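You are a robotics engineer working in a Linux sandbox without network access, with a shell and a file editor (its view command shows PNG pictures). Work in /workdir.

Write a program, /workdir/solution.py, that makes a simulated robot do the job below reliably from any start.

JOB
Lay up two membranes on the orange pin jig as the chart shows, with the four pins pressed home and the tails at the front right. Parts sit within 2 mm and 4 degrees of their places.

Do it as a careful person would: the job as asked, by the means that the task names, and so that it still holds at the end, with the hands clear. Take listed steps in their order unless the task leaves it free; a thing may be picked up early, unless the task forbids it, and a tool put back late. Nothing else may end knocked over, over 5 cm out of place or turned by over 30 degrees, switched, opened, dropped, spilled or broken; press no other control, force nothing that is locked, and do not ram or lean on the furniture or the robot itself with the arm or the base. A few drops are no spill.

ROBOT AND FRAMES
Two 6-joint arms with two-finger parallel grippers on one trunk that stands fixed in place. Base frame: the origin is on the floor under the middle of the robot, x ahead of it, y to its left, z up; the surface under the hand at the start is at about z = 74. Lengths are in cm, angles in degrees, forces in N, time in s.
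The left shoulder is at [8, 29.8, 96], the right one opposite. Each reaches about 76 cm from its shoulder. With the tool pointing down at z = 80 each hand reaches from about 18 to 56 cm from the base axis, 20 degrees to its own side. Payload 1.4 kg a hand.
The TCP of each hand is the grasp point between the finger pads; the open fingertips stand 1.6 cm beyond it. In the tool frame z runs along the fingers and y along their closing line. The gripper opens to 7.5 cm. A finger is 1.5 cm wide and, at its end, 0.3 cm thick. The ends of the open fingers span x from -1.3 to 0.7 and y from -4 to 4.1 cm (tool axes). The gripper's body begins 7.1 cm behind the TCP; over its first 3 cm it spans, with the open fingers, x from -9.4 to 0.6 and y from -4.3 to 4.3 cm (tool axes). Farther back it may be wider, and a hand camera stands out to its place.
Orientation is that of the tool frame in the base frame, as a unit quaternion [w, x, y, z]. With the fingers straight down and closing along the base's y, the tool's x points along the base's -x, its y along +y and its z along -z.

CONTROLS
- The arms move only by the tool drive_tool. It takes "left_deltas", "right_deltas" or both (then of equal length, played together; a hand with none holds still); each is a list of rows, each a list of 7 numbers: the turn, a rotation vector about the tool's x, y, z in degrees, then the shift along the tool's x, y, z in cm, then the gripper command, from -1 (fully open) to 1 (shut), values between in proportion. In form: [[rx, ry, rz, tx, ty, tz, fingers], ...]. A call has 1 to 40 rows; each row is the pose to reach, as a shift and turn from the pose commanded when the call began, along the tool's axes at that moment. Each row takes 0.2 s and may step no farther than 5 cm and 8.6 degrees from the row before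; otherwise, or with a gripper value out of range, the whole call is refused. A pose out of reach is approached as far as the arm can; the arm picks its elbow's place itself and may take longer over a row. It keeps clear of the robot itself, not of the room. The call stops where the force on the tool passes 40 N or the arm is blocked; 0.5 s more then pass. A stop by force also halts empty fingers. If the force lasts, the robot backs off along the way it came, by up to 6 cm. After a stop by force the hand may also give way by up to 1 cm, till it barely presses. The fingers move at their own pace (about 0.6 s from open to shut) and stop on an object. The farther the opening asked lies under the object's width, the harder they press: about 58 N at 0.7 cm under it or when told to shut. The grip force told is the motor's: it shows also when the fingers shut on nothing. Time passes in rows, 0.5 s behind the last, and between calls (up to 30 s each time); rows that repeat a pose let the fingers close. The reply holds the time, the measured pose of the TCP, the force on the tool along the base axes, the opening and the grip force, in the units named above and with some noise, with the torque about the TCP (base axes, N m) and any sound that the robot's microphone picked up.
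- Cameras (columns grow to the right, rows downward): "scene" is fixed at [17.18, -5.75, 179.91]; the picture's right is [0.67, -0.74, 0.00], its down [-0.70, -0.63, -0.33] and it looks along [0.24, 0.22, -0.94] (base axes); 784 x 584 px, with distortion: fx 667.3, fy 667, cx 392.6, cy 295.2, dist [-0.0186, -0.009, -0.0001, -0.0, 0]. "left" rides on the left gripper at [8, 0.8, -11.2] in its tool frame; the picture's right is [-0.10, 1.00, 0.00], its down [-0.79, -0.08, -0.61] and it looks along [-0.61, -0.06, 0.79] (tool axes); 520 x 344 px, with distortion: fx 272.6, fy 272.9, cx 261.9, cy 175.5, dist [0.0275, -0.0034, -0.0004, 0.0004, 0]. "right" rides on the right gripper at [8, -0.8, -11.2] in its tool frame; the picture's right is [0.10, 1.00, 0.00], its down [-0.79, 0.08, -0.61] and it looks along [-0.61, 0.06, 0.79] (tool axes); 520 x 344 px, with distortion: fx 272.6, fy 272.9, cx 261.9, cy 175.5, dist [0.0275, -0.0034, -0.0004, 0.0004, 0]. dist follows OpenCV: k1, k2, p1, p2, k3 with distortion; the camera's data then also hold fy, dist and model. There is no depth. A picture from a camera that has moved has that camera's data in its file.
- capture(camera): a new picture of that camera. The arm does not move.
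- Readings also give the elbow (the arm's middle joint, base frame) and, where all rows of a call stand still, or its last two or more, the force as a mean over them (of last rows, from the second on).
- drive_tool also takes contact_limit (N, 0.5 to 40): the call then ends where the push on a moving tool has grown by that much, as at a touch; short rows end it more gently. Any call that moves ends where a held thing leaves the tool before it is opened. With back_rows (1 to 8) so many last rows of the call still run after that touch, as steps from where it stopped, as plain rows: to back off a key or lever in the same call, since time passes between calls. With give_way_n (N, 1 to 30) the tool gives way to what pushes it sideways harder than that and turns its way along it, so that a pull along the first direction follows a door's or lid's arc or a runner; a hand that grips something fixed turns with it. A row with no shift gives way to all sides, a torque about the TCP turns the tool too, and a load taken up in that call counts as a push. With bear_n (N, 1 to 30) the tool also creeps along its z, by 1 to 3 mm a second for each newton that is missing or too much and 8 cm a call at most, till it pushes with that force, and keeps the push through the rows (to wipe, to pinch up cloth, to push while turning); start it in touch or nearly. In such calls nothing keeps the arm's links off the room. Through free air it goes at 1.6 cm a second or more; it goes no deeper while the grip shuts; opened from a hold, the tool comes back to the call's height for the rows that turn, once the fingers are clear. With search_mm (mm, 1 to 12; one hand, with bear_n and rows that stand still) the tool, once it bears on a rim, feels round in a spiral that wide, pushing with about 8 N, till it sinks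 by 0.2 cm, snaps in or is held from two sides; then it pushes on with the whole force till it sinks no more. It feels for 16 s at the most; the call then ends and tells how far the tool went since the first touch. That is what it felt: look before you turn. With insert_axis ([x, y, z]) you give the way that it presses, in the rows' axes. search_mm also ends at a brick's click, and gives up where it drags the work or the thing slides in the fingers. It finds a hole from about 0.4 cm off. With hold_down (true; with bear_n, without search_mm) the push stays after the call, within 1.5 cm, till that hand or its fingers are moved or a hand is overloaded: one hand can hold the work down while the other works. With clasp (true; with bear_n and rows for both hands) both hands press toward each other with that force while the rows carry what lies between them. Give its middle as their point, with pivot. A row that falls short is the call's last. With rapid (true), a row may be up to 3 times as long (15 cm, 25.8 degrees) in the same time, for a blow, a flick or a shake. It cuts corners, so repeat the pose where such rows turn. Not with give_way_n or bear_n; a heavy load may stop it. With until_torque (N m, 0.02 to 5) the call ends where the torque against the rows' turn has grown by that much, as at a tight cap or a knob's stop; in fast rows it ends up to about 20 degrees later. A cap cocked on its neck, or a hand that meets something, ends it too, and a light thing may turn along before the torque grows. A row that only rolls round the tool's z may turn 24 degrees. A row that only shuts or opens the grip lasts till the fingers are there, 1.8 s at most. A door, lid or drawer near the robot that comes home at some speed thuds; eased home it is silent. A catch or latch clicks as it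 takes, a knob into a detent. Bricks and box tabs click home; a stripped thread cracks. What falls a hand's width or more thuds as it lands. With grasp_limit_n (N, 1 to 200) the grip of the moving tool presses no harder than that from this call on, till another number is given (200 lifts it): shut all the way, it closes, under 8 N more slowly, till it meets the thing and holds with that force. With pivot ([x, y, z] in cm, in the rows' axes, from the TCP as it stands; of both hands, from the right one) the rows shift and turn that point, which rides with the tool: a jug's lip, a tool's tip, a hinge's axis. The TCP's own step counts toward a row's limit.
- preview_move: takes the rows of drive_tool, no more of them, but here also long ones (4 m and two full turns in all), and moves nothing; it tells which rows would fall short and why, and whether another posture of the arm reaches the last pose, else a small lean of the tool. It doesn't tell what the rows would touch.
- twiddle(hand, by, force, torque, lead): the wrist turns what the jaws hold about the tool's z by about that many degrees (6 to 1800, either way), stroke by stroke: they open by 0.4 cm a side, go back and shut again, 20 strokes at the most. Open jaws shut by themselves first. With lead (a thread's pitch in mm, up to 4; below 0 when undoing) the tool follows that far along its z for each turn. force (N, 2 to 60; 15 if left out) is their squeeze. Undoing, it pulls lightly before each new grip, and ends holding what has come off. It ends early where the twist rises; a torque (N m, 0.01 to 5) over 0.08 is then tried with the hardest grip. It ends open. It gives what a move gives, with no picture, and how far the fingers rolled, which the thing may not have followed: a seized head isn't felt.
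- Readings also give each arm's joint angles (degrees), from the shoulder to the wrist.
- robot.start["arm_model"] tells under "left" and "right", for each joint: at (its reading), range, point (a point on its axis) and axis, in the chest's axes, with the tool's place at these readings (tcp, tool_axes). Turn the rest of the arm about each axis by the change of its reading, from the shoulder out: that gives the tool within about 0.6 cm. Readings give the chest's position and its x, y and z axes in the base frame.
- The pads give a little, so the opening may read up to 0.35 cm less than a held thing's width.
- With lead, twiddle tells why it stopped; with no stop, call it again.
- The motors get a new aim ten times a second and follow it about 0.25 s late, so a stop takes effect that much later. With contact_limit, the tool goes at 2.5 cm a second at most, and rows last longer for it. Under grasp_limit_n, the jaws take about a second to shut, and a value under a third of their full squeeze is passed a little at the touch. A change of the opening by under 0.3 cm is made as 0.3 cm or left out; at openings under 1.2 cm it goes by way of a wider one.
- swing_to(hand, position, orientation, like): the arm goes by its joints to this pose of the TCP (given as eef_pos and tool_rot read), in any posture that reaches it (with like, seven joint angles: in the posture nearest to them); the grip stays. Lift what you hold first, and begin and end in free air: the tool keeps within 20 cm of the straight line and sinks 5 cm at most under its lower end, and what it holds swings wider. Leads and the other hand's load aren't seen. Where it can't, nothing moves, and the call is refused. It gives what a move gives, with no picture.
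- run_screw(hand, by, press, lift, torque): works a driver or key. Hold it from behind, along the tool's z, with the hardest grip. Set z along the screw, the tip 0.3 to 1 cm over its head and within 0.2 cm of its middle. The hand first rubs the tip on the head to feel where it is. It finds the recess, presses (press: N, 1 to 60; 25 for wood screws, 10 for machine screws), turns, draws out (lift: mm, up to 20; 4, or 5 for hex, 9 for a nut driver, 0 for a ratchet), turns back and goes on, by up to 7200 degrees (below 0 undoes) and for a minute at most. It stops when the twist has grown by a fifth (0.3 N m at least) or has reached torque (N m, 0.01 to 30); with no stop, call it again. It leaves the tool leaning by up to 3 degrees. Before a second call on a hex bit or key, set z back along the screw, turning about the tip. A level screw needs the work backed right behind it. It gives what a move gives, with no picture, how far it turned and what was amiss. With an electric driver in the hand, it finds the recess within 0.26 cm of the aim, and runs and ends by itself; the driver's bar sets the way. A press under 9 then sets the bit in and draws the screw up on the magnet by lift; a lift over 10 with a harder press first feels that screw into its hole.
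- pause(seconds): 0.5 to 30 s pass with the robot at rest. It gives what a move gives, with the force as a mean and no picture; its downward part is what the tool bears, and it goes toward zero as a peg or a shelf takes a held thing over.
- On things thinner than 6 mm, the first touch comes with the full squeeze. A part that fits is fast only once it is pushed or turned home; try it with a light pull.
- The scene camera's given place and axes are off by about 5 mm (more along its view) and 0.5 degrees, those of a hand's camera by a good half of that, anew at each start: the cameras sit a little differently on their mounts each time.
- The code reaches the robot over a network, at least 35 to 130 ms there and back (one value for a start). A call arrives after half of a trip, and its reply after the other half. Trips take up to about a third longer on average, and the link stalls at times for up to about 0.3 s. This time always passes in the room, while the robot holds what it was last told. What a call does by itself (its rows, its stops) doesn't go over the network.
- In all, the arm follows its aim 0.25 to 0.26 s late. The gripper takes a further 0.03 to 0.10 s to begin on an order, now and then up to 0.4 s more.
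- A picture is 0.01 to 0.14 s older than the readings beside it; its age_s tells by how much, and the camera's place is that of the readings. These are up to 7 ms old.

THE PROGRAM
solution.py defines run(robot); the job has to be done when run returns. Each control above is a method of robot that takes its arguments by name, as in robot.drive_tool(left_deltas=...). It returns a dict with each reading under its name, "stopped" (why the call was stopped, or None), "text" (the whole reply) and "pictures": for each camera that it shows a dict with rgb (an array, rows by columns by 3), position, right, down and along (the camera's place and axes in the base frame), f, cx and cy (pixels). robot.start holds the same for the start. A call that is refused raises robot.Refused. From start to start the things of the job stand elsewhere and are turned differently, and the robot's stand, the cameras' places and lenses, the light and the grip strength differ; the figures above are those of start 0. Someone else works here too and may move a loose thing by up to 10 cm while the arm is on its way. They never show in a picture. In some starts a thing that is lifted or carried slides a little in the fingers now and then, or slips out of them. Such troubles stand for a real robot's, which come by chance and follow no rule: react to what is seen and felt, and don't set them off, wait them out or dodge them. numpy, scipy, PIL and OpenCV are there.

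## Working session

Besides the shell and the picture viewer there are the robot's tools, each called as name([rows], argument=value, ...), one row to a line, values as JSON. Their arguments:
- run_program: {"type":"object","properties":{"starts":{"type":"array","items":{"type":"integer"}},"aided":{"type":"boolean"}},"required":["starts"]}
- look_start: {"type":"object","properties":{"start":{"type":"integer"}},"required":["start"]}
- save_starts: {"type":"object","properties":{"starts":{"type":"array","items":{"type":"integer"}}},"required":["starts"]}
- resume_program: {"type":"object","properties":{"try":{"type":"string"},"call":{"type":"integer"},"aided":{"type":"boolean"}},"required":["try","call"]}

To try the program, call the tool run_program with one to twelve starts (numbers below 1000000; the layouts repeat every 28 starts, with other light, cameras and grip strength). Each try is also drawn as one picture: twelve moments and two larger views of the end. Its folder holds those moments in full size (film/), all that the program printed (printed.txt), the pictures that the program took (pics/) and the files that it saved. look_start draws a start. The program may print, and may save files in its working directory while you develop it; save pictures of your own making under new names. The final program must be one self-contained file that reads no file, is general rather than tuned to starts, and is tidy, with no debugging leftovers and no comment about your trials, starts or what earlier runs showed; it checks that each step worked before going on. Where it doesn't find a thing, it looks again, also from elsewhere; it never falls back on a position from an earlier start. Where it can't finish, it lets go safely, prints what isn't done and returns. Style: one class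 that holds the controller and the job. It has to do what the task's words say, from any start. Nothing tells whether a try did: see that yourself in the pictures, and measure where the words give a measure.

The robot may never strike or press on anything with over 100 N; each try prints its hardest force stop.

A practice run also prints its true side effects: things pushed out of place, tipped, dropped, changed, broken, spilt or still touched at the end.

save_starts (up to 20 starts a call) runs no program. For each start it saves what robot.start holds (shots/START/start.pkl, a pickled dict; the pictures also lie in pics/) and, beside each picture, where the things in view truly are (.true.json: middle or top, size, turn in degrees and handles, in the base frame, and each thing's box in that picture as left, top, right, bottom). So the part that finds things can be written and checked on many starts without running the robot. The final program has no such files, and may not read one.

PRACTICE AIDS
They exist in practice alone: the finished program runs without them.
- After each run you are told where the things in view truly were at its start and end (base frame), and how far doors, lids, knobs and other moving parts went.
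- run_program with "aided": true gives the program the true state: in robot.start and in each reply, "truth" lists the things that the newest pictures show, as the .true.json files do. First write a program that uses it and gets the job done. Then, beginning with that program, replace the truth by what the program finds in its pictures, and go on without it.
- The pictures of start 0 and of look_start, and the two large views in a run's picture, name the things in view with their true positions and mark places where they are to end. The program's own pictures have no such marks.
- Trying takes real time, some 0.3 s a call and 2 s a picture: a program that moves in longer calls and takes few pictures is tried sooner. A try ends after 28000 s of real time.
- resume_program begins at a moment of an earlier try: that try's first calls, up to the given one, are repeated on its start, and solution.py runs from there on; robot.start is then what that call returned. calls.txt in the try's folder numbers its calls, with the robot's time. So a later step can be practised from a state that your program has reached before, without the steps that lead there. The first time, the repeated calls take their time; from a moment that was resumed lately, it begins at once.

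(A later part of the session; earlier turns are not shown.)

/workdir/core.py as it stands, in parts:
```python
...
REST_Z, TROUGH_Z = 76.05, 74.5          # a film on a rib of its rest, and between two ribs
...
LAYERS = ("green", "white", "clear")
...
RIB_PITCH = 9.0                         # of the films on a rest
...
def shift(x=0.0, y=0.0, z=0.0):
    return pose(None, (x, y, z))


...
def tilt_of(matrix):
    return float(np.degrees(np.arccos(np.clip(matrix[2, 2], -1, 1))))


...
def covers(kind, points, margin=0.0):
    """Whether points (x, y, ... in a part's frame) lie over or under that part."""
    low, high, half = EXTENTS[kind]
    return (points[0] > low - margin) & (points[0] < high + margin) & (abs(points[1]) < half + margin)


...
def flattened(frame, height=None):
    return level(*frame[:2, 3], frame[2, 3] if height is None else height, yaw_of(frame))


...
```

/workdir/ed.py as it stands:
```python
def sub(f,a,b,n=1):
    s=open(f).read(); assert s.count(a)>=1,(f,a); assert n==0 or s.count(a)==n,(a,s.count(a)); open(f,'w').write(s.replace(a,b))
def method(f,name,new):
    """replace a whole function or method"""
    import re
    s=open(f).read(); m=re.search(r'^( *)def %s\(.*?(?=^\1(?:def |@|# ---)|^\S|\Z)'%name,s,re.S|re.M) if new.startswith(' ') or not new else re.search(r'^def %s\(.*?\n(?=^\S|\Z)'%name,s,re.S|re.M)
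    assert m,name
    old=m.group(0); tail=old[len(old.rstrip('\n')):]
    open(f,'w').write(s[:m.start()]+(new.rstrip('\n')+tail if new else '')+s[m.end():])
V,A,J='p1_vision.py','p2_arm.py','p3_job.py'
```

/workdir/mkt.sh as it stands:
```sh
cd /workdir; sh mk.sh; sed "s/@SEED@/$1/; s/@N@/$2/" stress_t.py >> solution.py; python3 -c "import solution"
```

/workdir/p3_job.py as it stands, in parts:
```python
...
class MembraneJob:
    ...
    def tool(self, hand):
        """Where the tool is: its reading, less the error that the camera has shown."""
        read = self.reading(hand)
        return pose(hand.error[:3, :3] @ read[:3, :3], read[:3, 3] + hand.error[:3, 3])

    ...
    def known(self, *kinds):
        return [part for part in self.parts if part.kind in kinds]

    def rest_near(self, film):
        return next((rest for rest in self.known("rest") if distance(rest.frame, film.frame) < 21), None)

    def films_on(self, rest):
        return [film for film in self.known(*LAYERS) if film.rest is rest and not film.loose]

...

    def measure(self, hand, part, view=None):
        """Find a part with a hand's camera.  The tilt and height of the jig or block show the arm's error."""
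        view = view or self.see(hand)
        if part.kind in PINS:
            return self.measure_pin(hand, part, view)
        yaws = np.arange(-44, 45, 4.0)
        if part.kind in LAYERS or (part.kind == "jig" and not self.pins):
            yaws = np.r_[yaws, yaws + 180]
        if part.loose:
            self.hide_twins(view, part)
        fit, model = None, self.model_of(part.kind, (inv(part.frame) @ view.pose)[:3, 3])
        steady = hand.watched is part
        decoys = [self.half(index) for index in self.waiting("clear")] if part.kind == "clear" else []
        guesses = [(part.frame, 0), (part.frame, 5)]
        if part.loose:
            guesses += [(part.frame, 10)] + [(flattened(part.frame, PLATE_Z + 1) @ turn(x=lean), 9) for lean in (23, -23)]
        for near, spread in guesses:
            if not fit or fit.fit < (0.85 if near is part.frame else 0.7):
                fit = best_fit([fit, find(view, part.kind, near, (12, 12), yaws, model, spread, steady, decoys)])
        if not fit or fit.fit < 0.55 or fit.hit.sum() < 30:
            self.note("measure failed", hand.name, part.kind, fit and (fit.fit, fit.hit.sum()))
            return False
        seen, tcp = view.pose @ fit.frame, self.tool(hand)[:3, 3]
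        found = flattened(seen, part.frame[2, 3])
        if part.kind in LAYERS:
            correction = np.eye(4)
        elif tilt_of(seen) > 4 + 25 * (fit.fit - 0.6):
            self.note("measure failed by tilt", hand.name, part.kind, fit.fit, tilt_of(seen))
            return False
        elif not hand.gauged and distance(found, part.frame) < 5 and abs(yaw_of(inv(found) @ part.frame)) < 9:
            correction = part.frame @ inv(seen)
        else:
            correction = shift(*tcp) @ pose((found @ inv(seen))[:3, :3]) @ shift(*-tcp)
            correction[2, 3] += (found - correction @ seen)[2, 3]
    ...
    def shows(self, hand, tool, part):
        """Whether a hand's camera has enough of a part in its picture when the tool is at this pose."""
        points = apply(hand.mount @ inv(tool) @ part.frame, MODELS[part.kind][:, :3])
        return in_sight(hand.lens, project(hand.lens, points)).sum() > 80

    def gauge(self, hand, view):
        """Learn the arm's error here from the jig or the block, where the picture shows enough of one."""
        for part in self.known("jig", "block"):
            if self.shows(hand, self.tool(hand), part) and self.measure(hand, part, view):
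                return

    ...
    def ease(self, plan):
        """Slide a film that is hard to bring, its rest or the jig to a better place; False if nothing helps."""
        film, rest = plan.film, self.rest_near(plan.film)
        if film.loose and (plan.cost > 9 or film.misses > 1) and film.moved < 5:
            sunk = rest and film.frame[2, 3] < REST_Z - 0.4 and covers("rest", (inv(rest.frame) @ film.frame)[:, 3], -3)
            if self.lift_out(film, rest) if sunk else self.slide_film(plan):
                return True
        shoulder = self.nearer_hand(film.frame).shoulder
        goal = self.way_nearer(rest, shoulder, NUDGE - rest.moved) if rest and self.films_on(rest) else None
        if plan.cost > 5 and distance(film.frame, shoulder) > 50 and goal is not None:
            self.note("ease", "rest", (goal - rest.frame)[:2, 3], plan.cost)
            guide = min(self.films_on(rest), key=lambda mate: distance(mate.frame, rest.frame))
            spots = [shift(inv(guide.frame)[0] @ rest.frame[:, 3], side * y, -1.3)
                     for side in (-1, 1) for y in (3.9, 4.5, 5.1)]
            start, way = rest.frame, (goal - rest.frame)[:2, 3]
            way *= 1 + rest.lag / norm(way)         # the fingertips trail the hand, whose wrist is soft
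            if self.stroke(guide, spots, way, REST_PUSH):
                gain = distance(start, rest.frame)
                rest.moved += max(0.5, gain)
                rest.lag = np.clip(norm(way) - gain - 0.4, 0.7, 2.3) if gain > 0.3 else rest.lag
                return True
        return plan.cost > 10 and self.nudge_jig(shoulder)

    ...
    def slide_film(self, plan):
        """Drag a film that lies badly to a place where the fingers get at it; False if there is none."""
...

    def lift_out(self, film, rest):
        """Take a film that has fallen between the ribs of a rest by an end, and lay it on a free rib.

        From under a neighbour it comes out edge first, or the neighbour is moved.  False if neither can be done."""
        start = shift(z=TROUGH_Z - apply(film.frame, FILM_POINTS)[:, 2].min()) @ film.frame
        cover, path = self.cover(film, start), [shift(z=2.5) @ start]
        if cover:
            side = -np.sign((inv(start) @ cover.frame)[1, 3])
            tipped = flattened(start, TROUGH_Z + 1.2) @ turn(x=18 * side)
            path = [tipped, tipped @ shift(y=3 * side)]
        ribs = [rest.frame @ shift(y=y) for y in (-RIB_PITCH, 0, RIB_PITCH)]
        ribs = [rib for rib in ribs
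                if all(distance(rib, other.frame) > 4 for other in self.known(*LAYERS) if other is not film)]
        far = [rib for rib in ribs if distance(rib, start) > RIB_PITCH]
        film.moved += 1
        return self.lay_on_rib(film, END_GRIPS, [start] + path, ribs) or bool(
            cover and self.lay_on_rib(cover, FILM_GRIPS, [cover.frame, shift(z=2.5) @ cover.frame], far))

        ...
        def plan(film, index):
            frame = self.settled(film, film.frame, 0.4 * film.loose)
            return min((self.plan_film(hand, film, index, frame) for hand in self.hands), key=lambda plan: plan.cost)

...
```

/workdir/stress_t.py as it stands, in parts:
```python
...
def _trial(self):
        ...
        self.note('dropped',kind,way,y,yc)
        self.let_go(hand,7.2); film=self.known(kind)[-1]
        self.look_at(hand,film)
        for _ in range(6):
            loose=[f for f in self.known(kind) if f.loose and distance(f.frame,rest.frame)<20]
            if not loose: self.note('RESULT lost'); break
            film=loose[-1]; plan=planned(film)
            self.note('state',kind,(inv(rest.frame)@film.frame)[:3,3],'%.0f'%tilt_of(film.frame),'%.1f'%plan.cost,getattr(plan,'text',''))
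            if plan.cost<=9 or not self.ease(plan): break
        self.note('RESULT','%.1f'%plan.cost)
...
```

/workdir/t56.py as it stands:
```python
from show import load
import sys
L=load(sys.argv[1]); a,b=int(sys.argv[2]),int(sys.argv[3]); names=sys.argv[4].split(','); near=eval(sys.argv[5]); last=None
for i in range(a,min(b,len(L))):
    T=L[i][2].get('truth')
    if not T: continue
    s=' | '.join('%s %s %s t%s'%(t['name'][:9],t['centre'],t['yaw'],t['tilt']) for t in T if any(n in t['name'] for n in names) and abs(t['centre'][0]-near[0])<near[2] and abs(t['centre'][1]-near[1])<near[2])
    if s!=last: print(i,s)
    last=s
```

run_program(starts=[6,3,0,13], aided=true)

```text
start 6: the program ran to its end; ended at 255 s after 147 calls; force stops 0; side effects: none; picture: runs/047_start6/film.png
truly, at the start (base frame, cm): pin jig middle [43.5, 14.0, 74.6], turned -90.0 degrees; clear keypad film middle [33.2, 44.3, 76.0], turned -89.0 degrees; green keypad film middle [42.2, 44.5, 76.0], turned -89.0 degrees; white spacer film middle [51.1, 46.5, 76.0], turned -89.0 degrees; white spacer film middle [34.5, -20.9, 76.0], turned -64.0 degrees; clear keypad film middle [43.4, -18.7, 76.0], turned -64.0 degrees; green keypad film middle [51.5, -14.8, 76.0], turned -64.0 degrees; register pin middle [28.5, 17.7, 75.7], turned -98.0 degrees; register pin middle [28.0, 14.3, 75.7], turned -98.0 degrees; register pin middle [27.6, 10.9, 75.7], turned -98.0 degrees; register pin middle [27.1, 7.5, 75.7], turned -98.0 degrees; pin block middle [27.8, 12.6, 74.6], turned -98.0 degrees; film rest middle [42.6, -17.0, 75.0], turned -64.0 degrees; film rest middle [42.2, 46.4, 75.0], turned -89.0 degrees; lay-up chart middle [70.8, 15.6, 87.3], turned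 -91.0 degrees
truly, at the end (base frame, cm): pin jig middle [41.6, 9.7, 74.6], turned -90.0 degrees; clear keypad film middle [33.2, 44.3, 76.0], turned -89.0 degrees; green keypad film middle [37.7, 9.6, 75.3], turned -90.0 degrees; white spacer film middle [42.5, 45.9, 76.0], turned -89.0 degrees; white spacer film middle [38.0, -19.6, 75.3], turned -64.0 degrees; clear keypad film middle [43.4, -18.7, 76.0], turned -64.0 degrees; green keypad film middle [36.9, 8.9, 75.2], turned -91.0 degrees; register pin middle [28.5, 17.7, 75.7], turned -98.0 degrees; register pin middle [28.0, 14.3, 75.7], turned -98.0 degrees; register pin middle [27.6, 10.9, 75.7], turned -98.0 degrees; register pin middle [27.1, 7.5, 75.7], turned -98.0 degrees; film rest middle [42.2, 46.4, 75.0], turned -89.0 degrees; pin block middle [27.8, 12.6, 74.6], turned -98.0 degrees; film rest middle [42.6, -17.0, 75.0], turned -64.0 degrees; digital scale middle [59.8, -70.0, 96.9], turned -90.0 degrees; lay-up chart middle [70.8, 15.6, 87.3], turned -91.0 degrees
truly, parts that move: door lever turns from 0 (shut) to 40 (open) degrees: -0 at the start, -0 to -0 on the way, -0 at the end

start 3: the program ran to its end; ended at 201 s after 128 calls; force stops 0; side effects: none; picture: runs/047_start3/film.png
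truly, at the start (base frame, cm): pin jig middle [43.5, 9.0, 74.6], turned -90.0 degrees; clear keypad film middle [29.4, 36.8, 76.0], turned -89.0 degrees; green keypad film middle [38.4, 36.9, 76.0], turned -89.0 degrees; white spacer film middle [47.4, 39.0, 76.0], turned -89.0 degrees; white spacer film middle [36.1, -18.6, 76.0], turned -103.0 degrees; clear keypad film middle [44.4, -22.5, 76.0], turned -103.0 degrees; green keypad film middle [53.2, -24.6, 76.0], turned -103.0 degrees; register pin middle [29.2, 17.0, 75.7], turned -87.0 degrees; register pin middle [29.3, 13.6, 75.7], turned -87.0 degrees; register pin middle [29.5, 10.2, 75.7], turned -87.0 degrees; register pin middle [29.7, 6.8, 75.7], turned -87.0 degrees; pin block middle [29.4, 11.9, 74.6], turned -87.0 degrees; film rest middle [38.4, 38.8, 75.0], turned -89.0 degrees; film rest middle [44.9, -20.7, 75.0], turned -103.0 degrees; lay-up chart middle [71.7, 17.2, 87.3], turned -87.0 degrees; digital scale middle [59.8, -75.0, 96.9], turned -90.0 degrees
truly, at the end (base frame, cm): pin jig middle [42.7, 12.7, 74.6], turned -91.0 degrees; clear keypad film middle [29.6, 36.3, 76.0], turned -89.0 degrees; green keypad film middle [38.2, 12.7, 75.2], turned -90.0 degrees; white spacer film middle [43.2, 37.0, 74.5], turned -89.0 degrees; white spacer film middle [36.1, -18.6, 76.0], turned -103.0 degrees; clear keypad film middle [44.4, -22.5, 76.0], turned -103.0 degrees; green keypad film middle [38.3, 13.0, 75.3], turned -91.0 degrees; register pin middle [29.2, 17.0, 75.7], turned -87.0 degrees; register pin middle [29.3, 13.6, 75.7], turned -87.0 degrees; register pin middle [29.5, 10.2, 75.7], turned -87.0 degrees; register pin middle [29.7, 6.8, 75.7], turned -87.0 degrees; pin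 block middle [29.4, 11.9, 74.6], turned -87.0 degrees; film rest middle [38.6, 38.3, 75.0], turned -89.0 degrees; lay-up chart middle [71.7, 17.2, 87.3], turned -87.0 degrees; film rest middle [44.9, -20.7, 75.0], turned -103.0 degrees; door lever middle [3.9, 77.2, 102.1], turned to -0.0 degrees (shut 0.0, open 40.0)
truly, parts that move: door lever turns from 0 (shut) to 40 (open) degrees: -0 at the start, -0 to -0 on the way, -0 at the end

start 0: the program ran to its end; ended at 129 s after 87 calls; force stops 0; side effects: none; picture: runs/047_start0/film.png
truly, at the start (base frame, cm): pin jig middle [48.5, 19.0, 74.6], turned -90.0 degrees; clear keypad film middle [38.9, 49.0, 76.0], turned -115.0 degrees; green keypad film middle [47.1, 45.2, 76.0], turned -115.0 degrees; white spacer film middle [56.0, 43.1, 76.0], turned -115.0 degrees; white spacer film middle [39.4, -14.5, 76.0], turned -80.0 degrees; clear keypad film middle [48.6, -14.8, 76.0], turned -80.0 degrees; green keypad film middle [57.5, -13.2, 76.0], turned -80.0 degrees; register pin middle [31.4, 26.9, 75.7], turned -90.0 degrees; register pin middle [31.4, 23.5, 75.7], turned -90.0 degrees; register pin middle [31.4, 20.1, 75.7], turned -90.0 degrees; register pin middle [31.4, 16.7, 75.7], turned -90.0 degrees; pin block middle [31.4, 21.8, 74.6], turned -90.0 degrees; film rest middle [47.9, 46.9, 75.0], turned -115.0 degrees; film rest middle [48.3, -12.9, 75.0], turned -80.0 degrees
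truly, at the end (base frame, cm): pin jig middle [48.5, 19.0, 74.6], turned -90.0 degrees; clear keypad film middle [39.0, 48.9, 76.0], turned -114.0 degrees; green keypad film middle [45.3, 19.0, 75.2], turned -90.0 degrees; white spacer film middle [47.8, 47.5, 76.0], turned -115.0 degrees; white spacer film middle [39.4, -14.5, 76.0], turned -80.0 degrees; clear keypad film middle [48.6, -14.8, 76.0], turned -80.0 degrees; green keypad film middle [57.5, -13.2, 76.0], turned -80.0 degrees; register pin middle [31.4, 26.9, 75.7], turned -90.0 degrees; register pin middle [31.4, 23.5, 75.7], turned -90.0 degrees; register pin middle [31.4, 20.1, 75.7], turned -90.0 degrees; register pin middle [31.4, 16.7, 75.7], turned -90.0 degrees; film rest middle [48.1, 46.9, 75.0], turned -114.0 degrees; pin block middle [31.4, 21.8, 74.6], turned -90.0 degrees; lay-up chart middle [73.8, 24.9, 87.3], turned -90.0 degrees; digital scale tare button middle [56.2, -70.5, 97.9], slid to -0.0 (shut 0.0, open 0.2); digital scale middle [64.8, -65.0, 96.9], turned -90.0 degrees
truly, parts that move: digital scale tare button slides from 0 (shut) to 2 (open) mm: -0 at the start, -0 to -0 on the way, -0 at the end

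start 13: the program ran to its end; ended at 165 s after 101 calls; force stops 0; side effects: none; picture: runs/047_start13/film.png
truly, at the start (base frame, cm): pin jig middle [48.5, 4.0, 74.6], turned -90.0 degrees; clear keypad film middle [39.0, 32.7, 76.0], turned -75.0 degrees; green keypad film middle [47.7, 35.0, 76.0], turned -75.0 degrees; white spacer film middle [55.9, 39.2, 76.0], turned -75.0 degrees; white spacer film middle [35.2, -30.6, 76.0], turned -71.0 degrees; clear keypad film middle [44.4, -29.5, 76.0], turned -71.0 degrees; green keypad film middle [52.9, -26.6, 76.0], turned -71.0 degrees; register pin middle [32.8, 11.4, 75.7], turned -82.0 degrees; register pin middle [33.3, 8.1, 75.7], turned -82.0 degrees; register pin middle [33.8, 4.7, 75.7], turned -82.0 degrees; register pin middle [34.2, 1.4, 75.7], turned -82.0 degrees; pin block middle [33.5, 6.4, 74.6], turned -82.0 degrees; film rest middle [43.7, -27.7, 75.0], turned -71.0 degrees; door lever middle [8.9, 72.2, 102.1], turned to -0.0 degrees (shut 0.0, open 40.0); film rest middle [47.2, 36.9, 75.0], turned -75.0 degrees
truly, at the end (base frame, cm): pin jig middle [48.5, 4.0, 74.6], turned -90.0 degrees; clear keypad film middle [39.0, 32.7, 76.0], turned -75.0 degrees; green keypad film middle [47.7, 35.0, 76.0], turned -75.0 degrees; white spacer film middle [55.9, 39.2, 76.0], turned -75.0 degrees; white spacer film middle [44.2, -27.5, 76.0], turned -71.0 degrees; clear keypad film middle [52.4, -26.6, 76.0], turned -71.0 degrees; green keypad film middle [44.6, 3.4, 75.2], turned -90.0 degrees; register pin middle [32.8, 11.4, 75.7], turned -82.0 degrees; register pin middle [33.3, 8.1, 75.7], turned -82.0 degrees; register pin middle [33.8, 4.7, 75.7],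 turned -82.0 degrees; register pin middle [34.2, 1.4, 75.7], turned -82.0 degrees; film rest middle [43.7, -27.7, 75.0], turned -71.0 degrees; door lever middle [8.9, 72.2, 102.1], turned to -0.0 degrees (shut 0.0, open 40.0); film rest middle [47.2, 36.9, 75.0], turned -75.0 degrees; pin block middle [33.5, 6.4, 74.6], turned -82.0 degrees
truly, parts that move: door lever turns from 0 (shut) to 40 (open) degrees: -0 at the start, -0 to -0 on the way, -0 at the end
```

```bash
cd /workdir; for s in 6 3 0 13; do echo == $s; grep -E "^[0-9]+ (dropped|state|lift|RESULT|ease|slide|slipped|empty|approached|measure failed)|#" runs/047_start$s/out.txt | cut -c1-170; done
```

```text
== 6
31 approached 3 -0.04 0.16 [-0.05  0.34 -0.02] False [-4.9, -1.2, 0.8]
53 approached 3 -0.02 0.10 [-0.02  0.16  0.15] False [-3.2, -1.3, 1.0]
57 dropped white [1.88 0.17] -8.999999999999996 0.0
62 state white [ 0.33 -4.59  0.05] 16 inf 
62 lift out white 2 inf  2
62 ease jig [-3.04 -3.04]
69 approached 2 0.05 0.13 [ 0.58 -0.04 -0.38] False [-0.3, 0.3, 3.0]
83 approached 4 -0.07 0.15 [-0.03  0.    0.26] False [6.0, -0.2, -2.5]
86 state white [ 0.33 -4.59  0.05] 16 inf 
86 lift out white 2 inf  2
86 RESULT inf
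95 approached 3 0.00 0.18 [-0.13  0.1   0.03] False [-5.8, -1.2, 0.7]
113 approached 2 0.08 0.15 [-0.33  0.07  0.39] False [0.0, 1.0, 1.4]
117 dropped white [-3.46  0.04] 9.0 -8.999999999999996
122 state white [-0.66  5.23 -0.63] 17 inf 
122 lift out white 2 2.0 (-8.3, 0.7, 180, 0, 0, False) 2
131 approached 3 0.55 0.14 [ 0.59 -0.19 -0.15] True [-1.5, 3.0, 18.8]
146 state white [-0.26  0.35 -0.01] 2 0.4 (0, 0.85, 0, 0, 0, False)
146 RESULT 0.4
== 3
   # 7 drive_tool ['left hand out of reach, approached as far as the arm can: row 1 (row 1: joint 4 at its end (1 is at the shoulder); short by 0.6 cm and 2.0 degrees)']
   # 8 drive_tool ['left hand out of reach, approached as far as the arm can: row 1 (row 1: joint 4 at its end (1 is at the shoulder); short by 0.8 cm and 2.0 degrees)']
30 approached 4 -0.16 0.07 [0.19 0.12 0.22] False [-0.1, 0.8, 0.4]
50 approached 3 -0.09 0.14 [ 0.02 -0.03 -0.16] False [-2.9, -0.8, 0.8]
54 dropped white [-1.59  0.37] 8.999999999999993 -9.000000000000004
58 state white [-2.1   5.06 -0.57] 19 18.7 (-5, 0.29, 180, -20, 10, True)
58 slide [ 0.19 -7.  ] 1.6666666666666667 18.666666666666668 0
67 approached 3 -0.12 0.01 [-0.15 -0.1   0.15] False [-1.1, 1.5, 1.9]
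71 state white [ 1.88  4.69 -0.51] 4 inf 
71 ease jig [-1.11  4.15]
79 approached 2 0.00 0.07 [-0.14  0.02 -0.2 ] False [0.2, 0.8, 1.5]
91 approached 2 -0.02 0.16 [ 0.1   0.02 -0.04] False [-1.9, 0.8, 1.5]
103 approached 3 -0.03 0.07 [ 0.12  0.08 -0.11] False [-2.7, -1.2, 1.7]
106 state white [ 1.88  4.69 -0.51] 4 inf 
106 RESULT inf
115 approached 2 0.11 0.11 [-0.22 -0.1   0.14] False [0.6, 0.1, 2.1]
== 0
17 approached 3 -0.05 0.03 [-0.57  0.1  -0.15] False [-3.2, -2.1, 0.4]
39 approached 4 -0.18 0.02 [ 0.13 -0.03 -0.08] False [0.9, -1.3, -2.2]
43 dropped white [-2.61  1.3 ] 8.999999999999996 -9.000000000000002
48 state white [-0.32  5.17 -0.9 ] 19 inf 
48 lift out white 2 4.8 (8.3, 0.41, 180, 15, 0, True) 2
55 approached 2 0.03 0.17 [-0.13  0.02  0.04] False [-4.6, -0.6, 2.8]
57 empty grip 4.62
62 state white [-0.53  5.02 -1.83] 0 inf 
62 lift out white 2 5.2 (-8.3, 0.27, 180, 28, 0, True) 2
70 approached 3 0.02 0.04 [-0.03 -0.29  0.03] False [-6.2, -1.8, 1.1]
86 state white [-0.07  0.3  -0.27] 2 0.8 (0, 0.85, 180, 0, 0, False)
86 RESULT 0.8
== 13
21 approached 2 0.02 0.03 [-0.03 -0.   -0.02] False [-0.7, 0.3, 1.4]
42 approached 3 -0.06 0.11 [-0.14  0.34 -0.05] False [-3.3, -0.8, 1.7]
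46 dropped white [1.79 0.02] -9.000000000000007 0.0
51 state white [ 0.75 -4.9  -0.4 ] 17 inf 
51 lift out white 3 inf  2
51 lift out clear 2 1.0 (0, 0.85, 0, 0, 0, True) 1
57 approached 2 -0.04 0.06 [0.45 0.13 0.14] False [-0.3, -1.4, 2.2]
73 state white [ 0.55 -5.35 -0.62] 17 inf 
73 lift out white 2 2.2 (8.3, 0.49, 180, 0, 0, True) 2
84 approached 4 0.15 0.25 [-0.55  0.69  0.46] False [1.1, -1.5, 5.0]
100 state white [-0.23  0.57 -0.01] 1 2.1 (2.5, 0.85, 180, 10, 0, False)
100 RESULT 2.1
```

```bash
cd /workdir && sed -n '/^4[0-9] /p;/^5[0-9] /p;/^6[0-9] /p;/^7[01] /p' runs/047_start3/out.txt | cut -c1-190; python3 t56.py 47_3 50 75 rest,white "(40,38,18)"; sed -n '/^5[0-9] /p;/^6[0-2] /p' runs/047_start6/out.txt | cut -c1-190
```

```text
44 measure left white fit 1.00 n 194 [1. 1. 1. 0.] tilt 4.6 d [0. 0. 0.] moved [-0.63  0.18  0.07] 0.1 at [46.95 39.94 76.59] -89
46 measure left white fit 1.00 n 202 [1. 1. 1. 0.] tilt 4.9 d [0. 0. 0.] moved [ 0.34 -0.08  0.02] -0.1 at [46.88 39.59 76.58] -89
48 measure left white fit 1.00 n 202 [1. 1. 1. 0.] tilt 4.9 d [0. 0. 0.] moved [ 0.2  -0.02  0.01] -0.1 at [46.86 39.39 76.58] -89
50 measure left white fit 1.00 n 202 [1. 1. 1. 0.] tilt 4.8 d [0. 0. 0.] moved [-0.01  0.01 -0.03] 0.1 at [46.87 39.4  76.55] -89
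50 approached 3 -0.09 0.14 [ 0.02 -0.03 -0.16] False [-2.9, -0.8, 0.8]
52 load white fit 1.00 [1. 1. 1. 0.] [0.   0.01 0.02] [ 0.17 -0.06  0.06]
54 dropped white [-1.59  0.37] 8.999999999999993 -9.000000000000004
58 measure left white fit 1.00 n 231 [1. 1. 1. 0.] tilt 19.0 d [0. 0. 0.] moved [-1.79 -2.26  0.78] 0.2 at [42.89 41.42 75.98] -88
58 state white [-2.1   5.06 -0.57] 19 18.7 (-5, 0.29, 180, -20, 10, True)
58 slide [ 0.19 -7.  ] 1.6666666666666667 18.666666666666668 0
58 stroke white left [ 6.  -1.9  1.9] [ 0.19 -7.  ] 0.1
61 measure left white fit 1.00 n 231 [1. 1. 1. 0.] tilt 18.7 d [0. 0. 0.] moved [0.83 0.25 0.72] 0.0 at [42.93 40.52 76.66] -88
63 measure left white fit 0.88 n 188 [0.63 1.   1.   0.  ] tilt 18.5 d [0. 0. 0.] moved [ 0.59 -0.05  0.06] -0.1 at [42.88 39.93 76.64] -89
65 measure left white fit 0.87 n 158 [0.57 1.   1.   0.  ] tilt 18.6 d [0. 0. 0.] moved [ 0.22 -0.02  0.02] -0.0 at [42.85 39.7  76.64] -89
67 measure left white fit 0.88 n 156 [0.61 1.   1.   0.  ] tilt 18.5 d [0. 0. 0.] moved [0.04 0.01 0.04] 0.0 at [42.85 39.66 76.67] -89
67 approached 3 -0.12 0.01 [-0.15 -0.1   0.15] False [-1.1, 1.5, 1.9]
69   force [-4.0, 4.7, 6.0]
71 measure left white fit 0.90 n 187 [0.75 0.95 1.   0.  ] tilt 4.2 d [0. 0. 0.] moved [ 2.27 -0.42 -0.31] 0.5 at [42.6  37.43 76.04] -88
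71 pull [-0.25 -2.22 -0.63] 0.5
71 state white [ 1.88  4.69 -0.51] 4 inf 
71 ease jig [-1.11  4.15]
71 haul [-1.11  4.15] 0
71 stroke jig left [14.9  -0.41  0.85] [-0.06  7.4 ] 1.8
50 white spa [47.4, 39.0, 76.0] -89.0 t0 | film rest [38.4, 38.8, 75.0] -89.0 t0
51 white spa [47.3, 39.0, 76.1] -89.0 t0 | film rest [38.4, 38.8, 75.0] -89.0 t0
53 white spa [47.3, 39.0, 78.7] -89.0 t0 | film rest [38.4, 38.8, 75.0] -89.0 t0
54 white spa [45.7, 39.1, 78.9] -89.0 t0 | film rest [38.4, 38.8, 75.0] -89.0 t0
55 white spa [43.5, 39.0, 75.3] -89.0 t17 | film rest [38.4, 38.8, 75.0] -89.0 t0
69 white spa [43.2, 37.0, 74.5] -89.0 t0 | film rest [38.6, 38.3, 75.0] -89.0 t0
73 white spa [43.2, 37.0, 74.5] -89.0 t0
51 measure right white fit 0.98 n 226 [1.   0.96 1.   0.  ] tilt 3.9 d [0. 0. 0.] moved [-0.23  0.03 -0.02] 0.0 at [ 33.08 -20.55  74.85] -64
53 measure right white fit 0.98 n 223 [1.   0.96 1.   0.  ] tilt 3.7 d [0. 0. 0.] moved [-0.03  0.   -0.  ] -0.1 at [ 33.06 -20.53  74.84] -64
53 approached 3 -0.02 0.10 [-0.02  0.16  0.15] False [-3.2, -1.3, 1.0]
55 load white fit 0.99 [1.   0.98 1.   0.  ] [ 0.03 -0.02  0.02] [0.35 0.06 0.35]
57 dropped white [1.88 0.17] -8.999999999999996 0.0
62 measure right jig fit 0.63 n 237 [1.   0.49 0.75 0.  ] tilt 3.2 d [0.   0.   0.36] moved [1.25 1.11 0.  ] 0.6 at [42.85 14.41 75.2 ] -89
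62 measure right white fit 1.00 n 231 [1. 1. 1. 0.] tilt 15.8 d [0. 0. 0.] moved [-0.37  2.54 -0.31] -0.8 at [ 37.17 -18.87  74.89] -64
62 state white [ 0.33 -4.59  0.05] 16 inf 
62 lift out white 2 inf  2
62 ease jig [-3.04 -3.04]
62 haul [-3.04 -3.04] 0
62 stroke jig left [-10.7    9.9    0.69] [-4.98 -1.84] 4.1
```

```bash
cd /workdir && python3 - <<'E'
from ed import *
sub(J,'''    def measure(self, hand, part, view=None):
        """Find a part with a hand's camera.  The tilt and height of the jig or block show the arm's error."""''','''    def measure(self, hand, part, view=None, gauging=False):
        """Find a part with a hand's camera.

        The tilt and height of the jig or block, and when `gauging` of a film on its rest, show the arm's error."""''')
sub(J,'''        found = flattened(seen, part.frame[2, 3])
        if part.kind in LAYERS:
''','''        found = flattened(seen, REST_Z if part.kind in LAYERS else part.frame[2, 3])
        if part.kind in LAYERS and not gauging:
''')
method(J,'gauge','''    def gauge(self, hand, view, films=()):
        """Learn the arm's error here from one of these films, the jig or the block, if the picture shows one."""
        for part in [*films, *self.known("jig", "block")]:
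            if self.shows(hand, self.tool(hand), part) and self.measure(hand, part, view, True):
                return
''')
sub(J,'''            if part.loose:
                self.gauge(hand, view)
''','''            if part.loose:
                self.gauge(hand, view, self.films_on(self.rest_near(part)))
''')
sub(J,'''        if film.loose and (plan.cost > 9 or film.misses > 1) and film.moved < 5:
            sunk = rest and film.frame[2, 3] < REST_Z - 0.4 and covers("rest", (inv(rest.frame) @ film.frame)[:, 3], -3)
            if self.lift_out(film, rest) if sunk else self.slide_film(plan):
                return True
''','''        if film.loose and film.moved < 5:
            hard = plan.cost > 9 or film.misses > 1
            if self.lift_out(film, rest) if rest and self.is_sunk(film, rest) else hard and self.slide_film(plan):
                return True
''')
sub(J,'''    def lift_out(self, film, rest):''','''    def is_sunk(self, film, rest):
        """Whether a film lies between two ribs of a rest; level and high, it may lie on a rib and a neighbour."""
        place = inv(rest.frame) @ film.frame
        between = abs(place[1, 0]) < 0.2 and abs(place[0, 3]) < 6 and abs(abs(place[1, 3]) - RIB_PITCH / 2) < 2
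        return between and (tilt_of(place) > 9 or place[2, 3] < -0.7 or not self.films_on(rest))

    def lift_out(self, film, rest):''')
sub(J,'''        start = shift(z=TROUGH_Z - apply''','''        rest.frame = flattened(rest.frame, REST_Z)
        start = shift(z=TROUGH_Z - apply''')
E
grep -n "def films_on" -A2 p3_job.py; sed -i 's/if plan.cost<=9 or not self.ease(plan): break/if not self.ease(plan): break/' stress_t.py; sh mkt.sh 2 4
```

```text
268:    def films_on(self, rest):
269-        return [film for film in self.known(*LAYERS) if film.rest is rest and not film.loose]
270-
```

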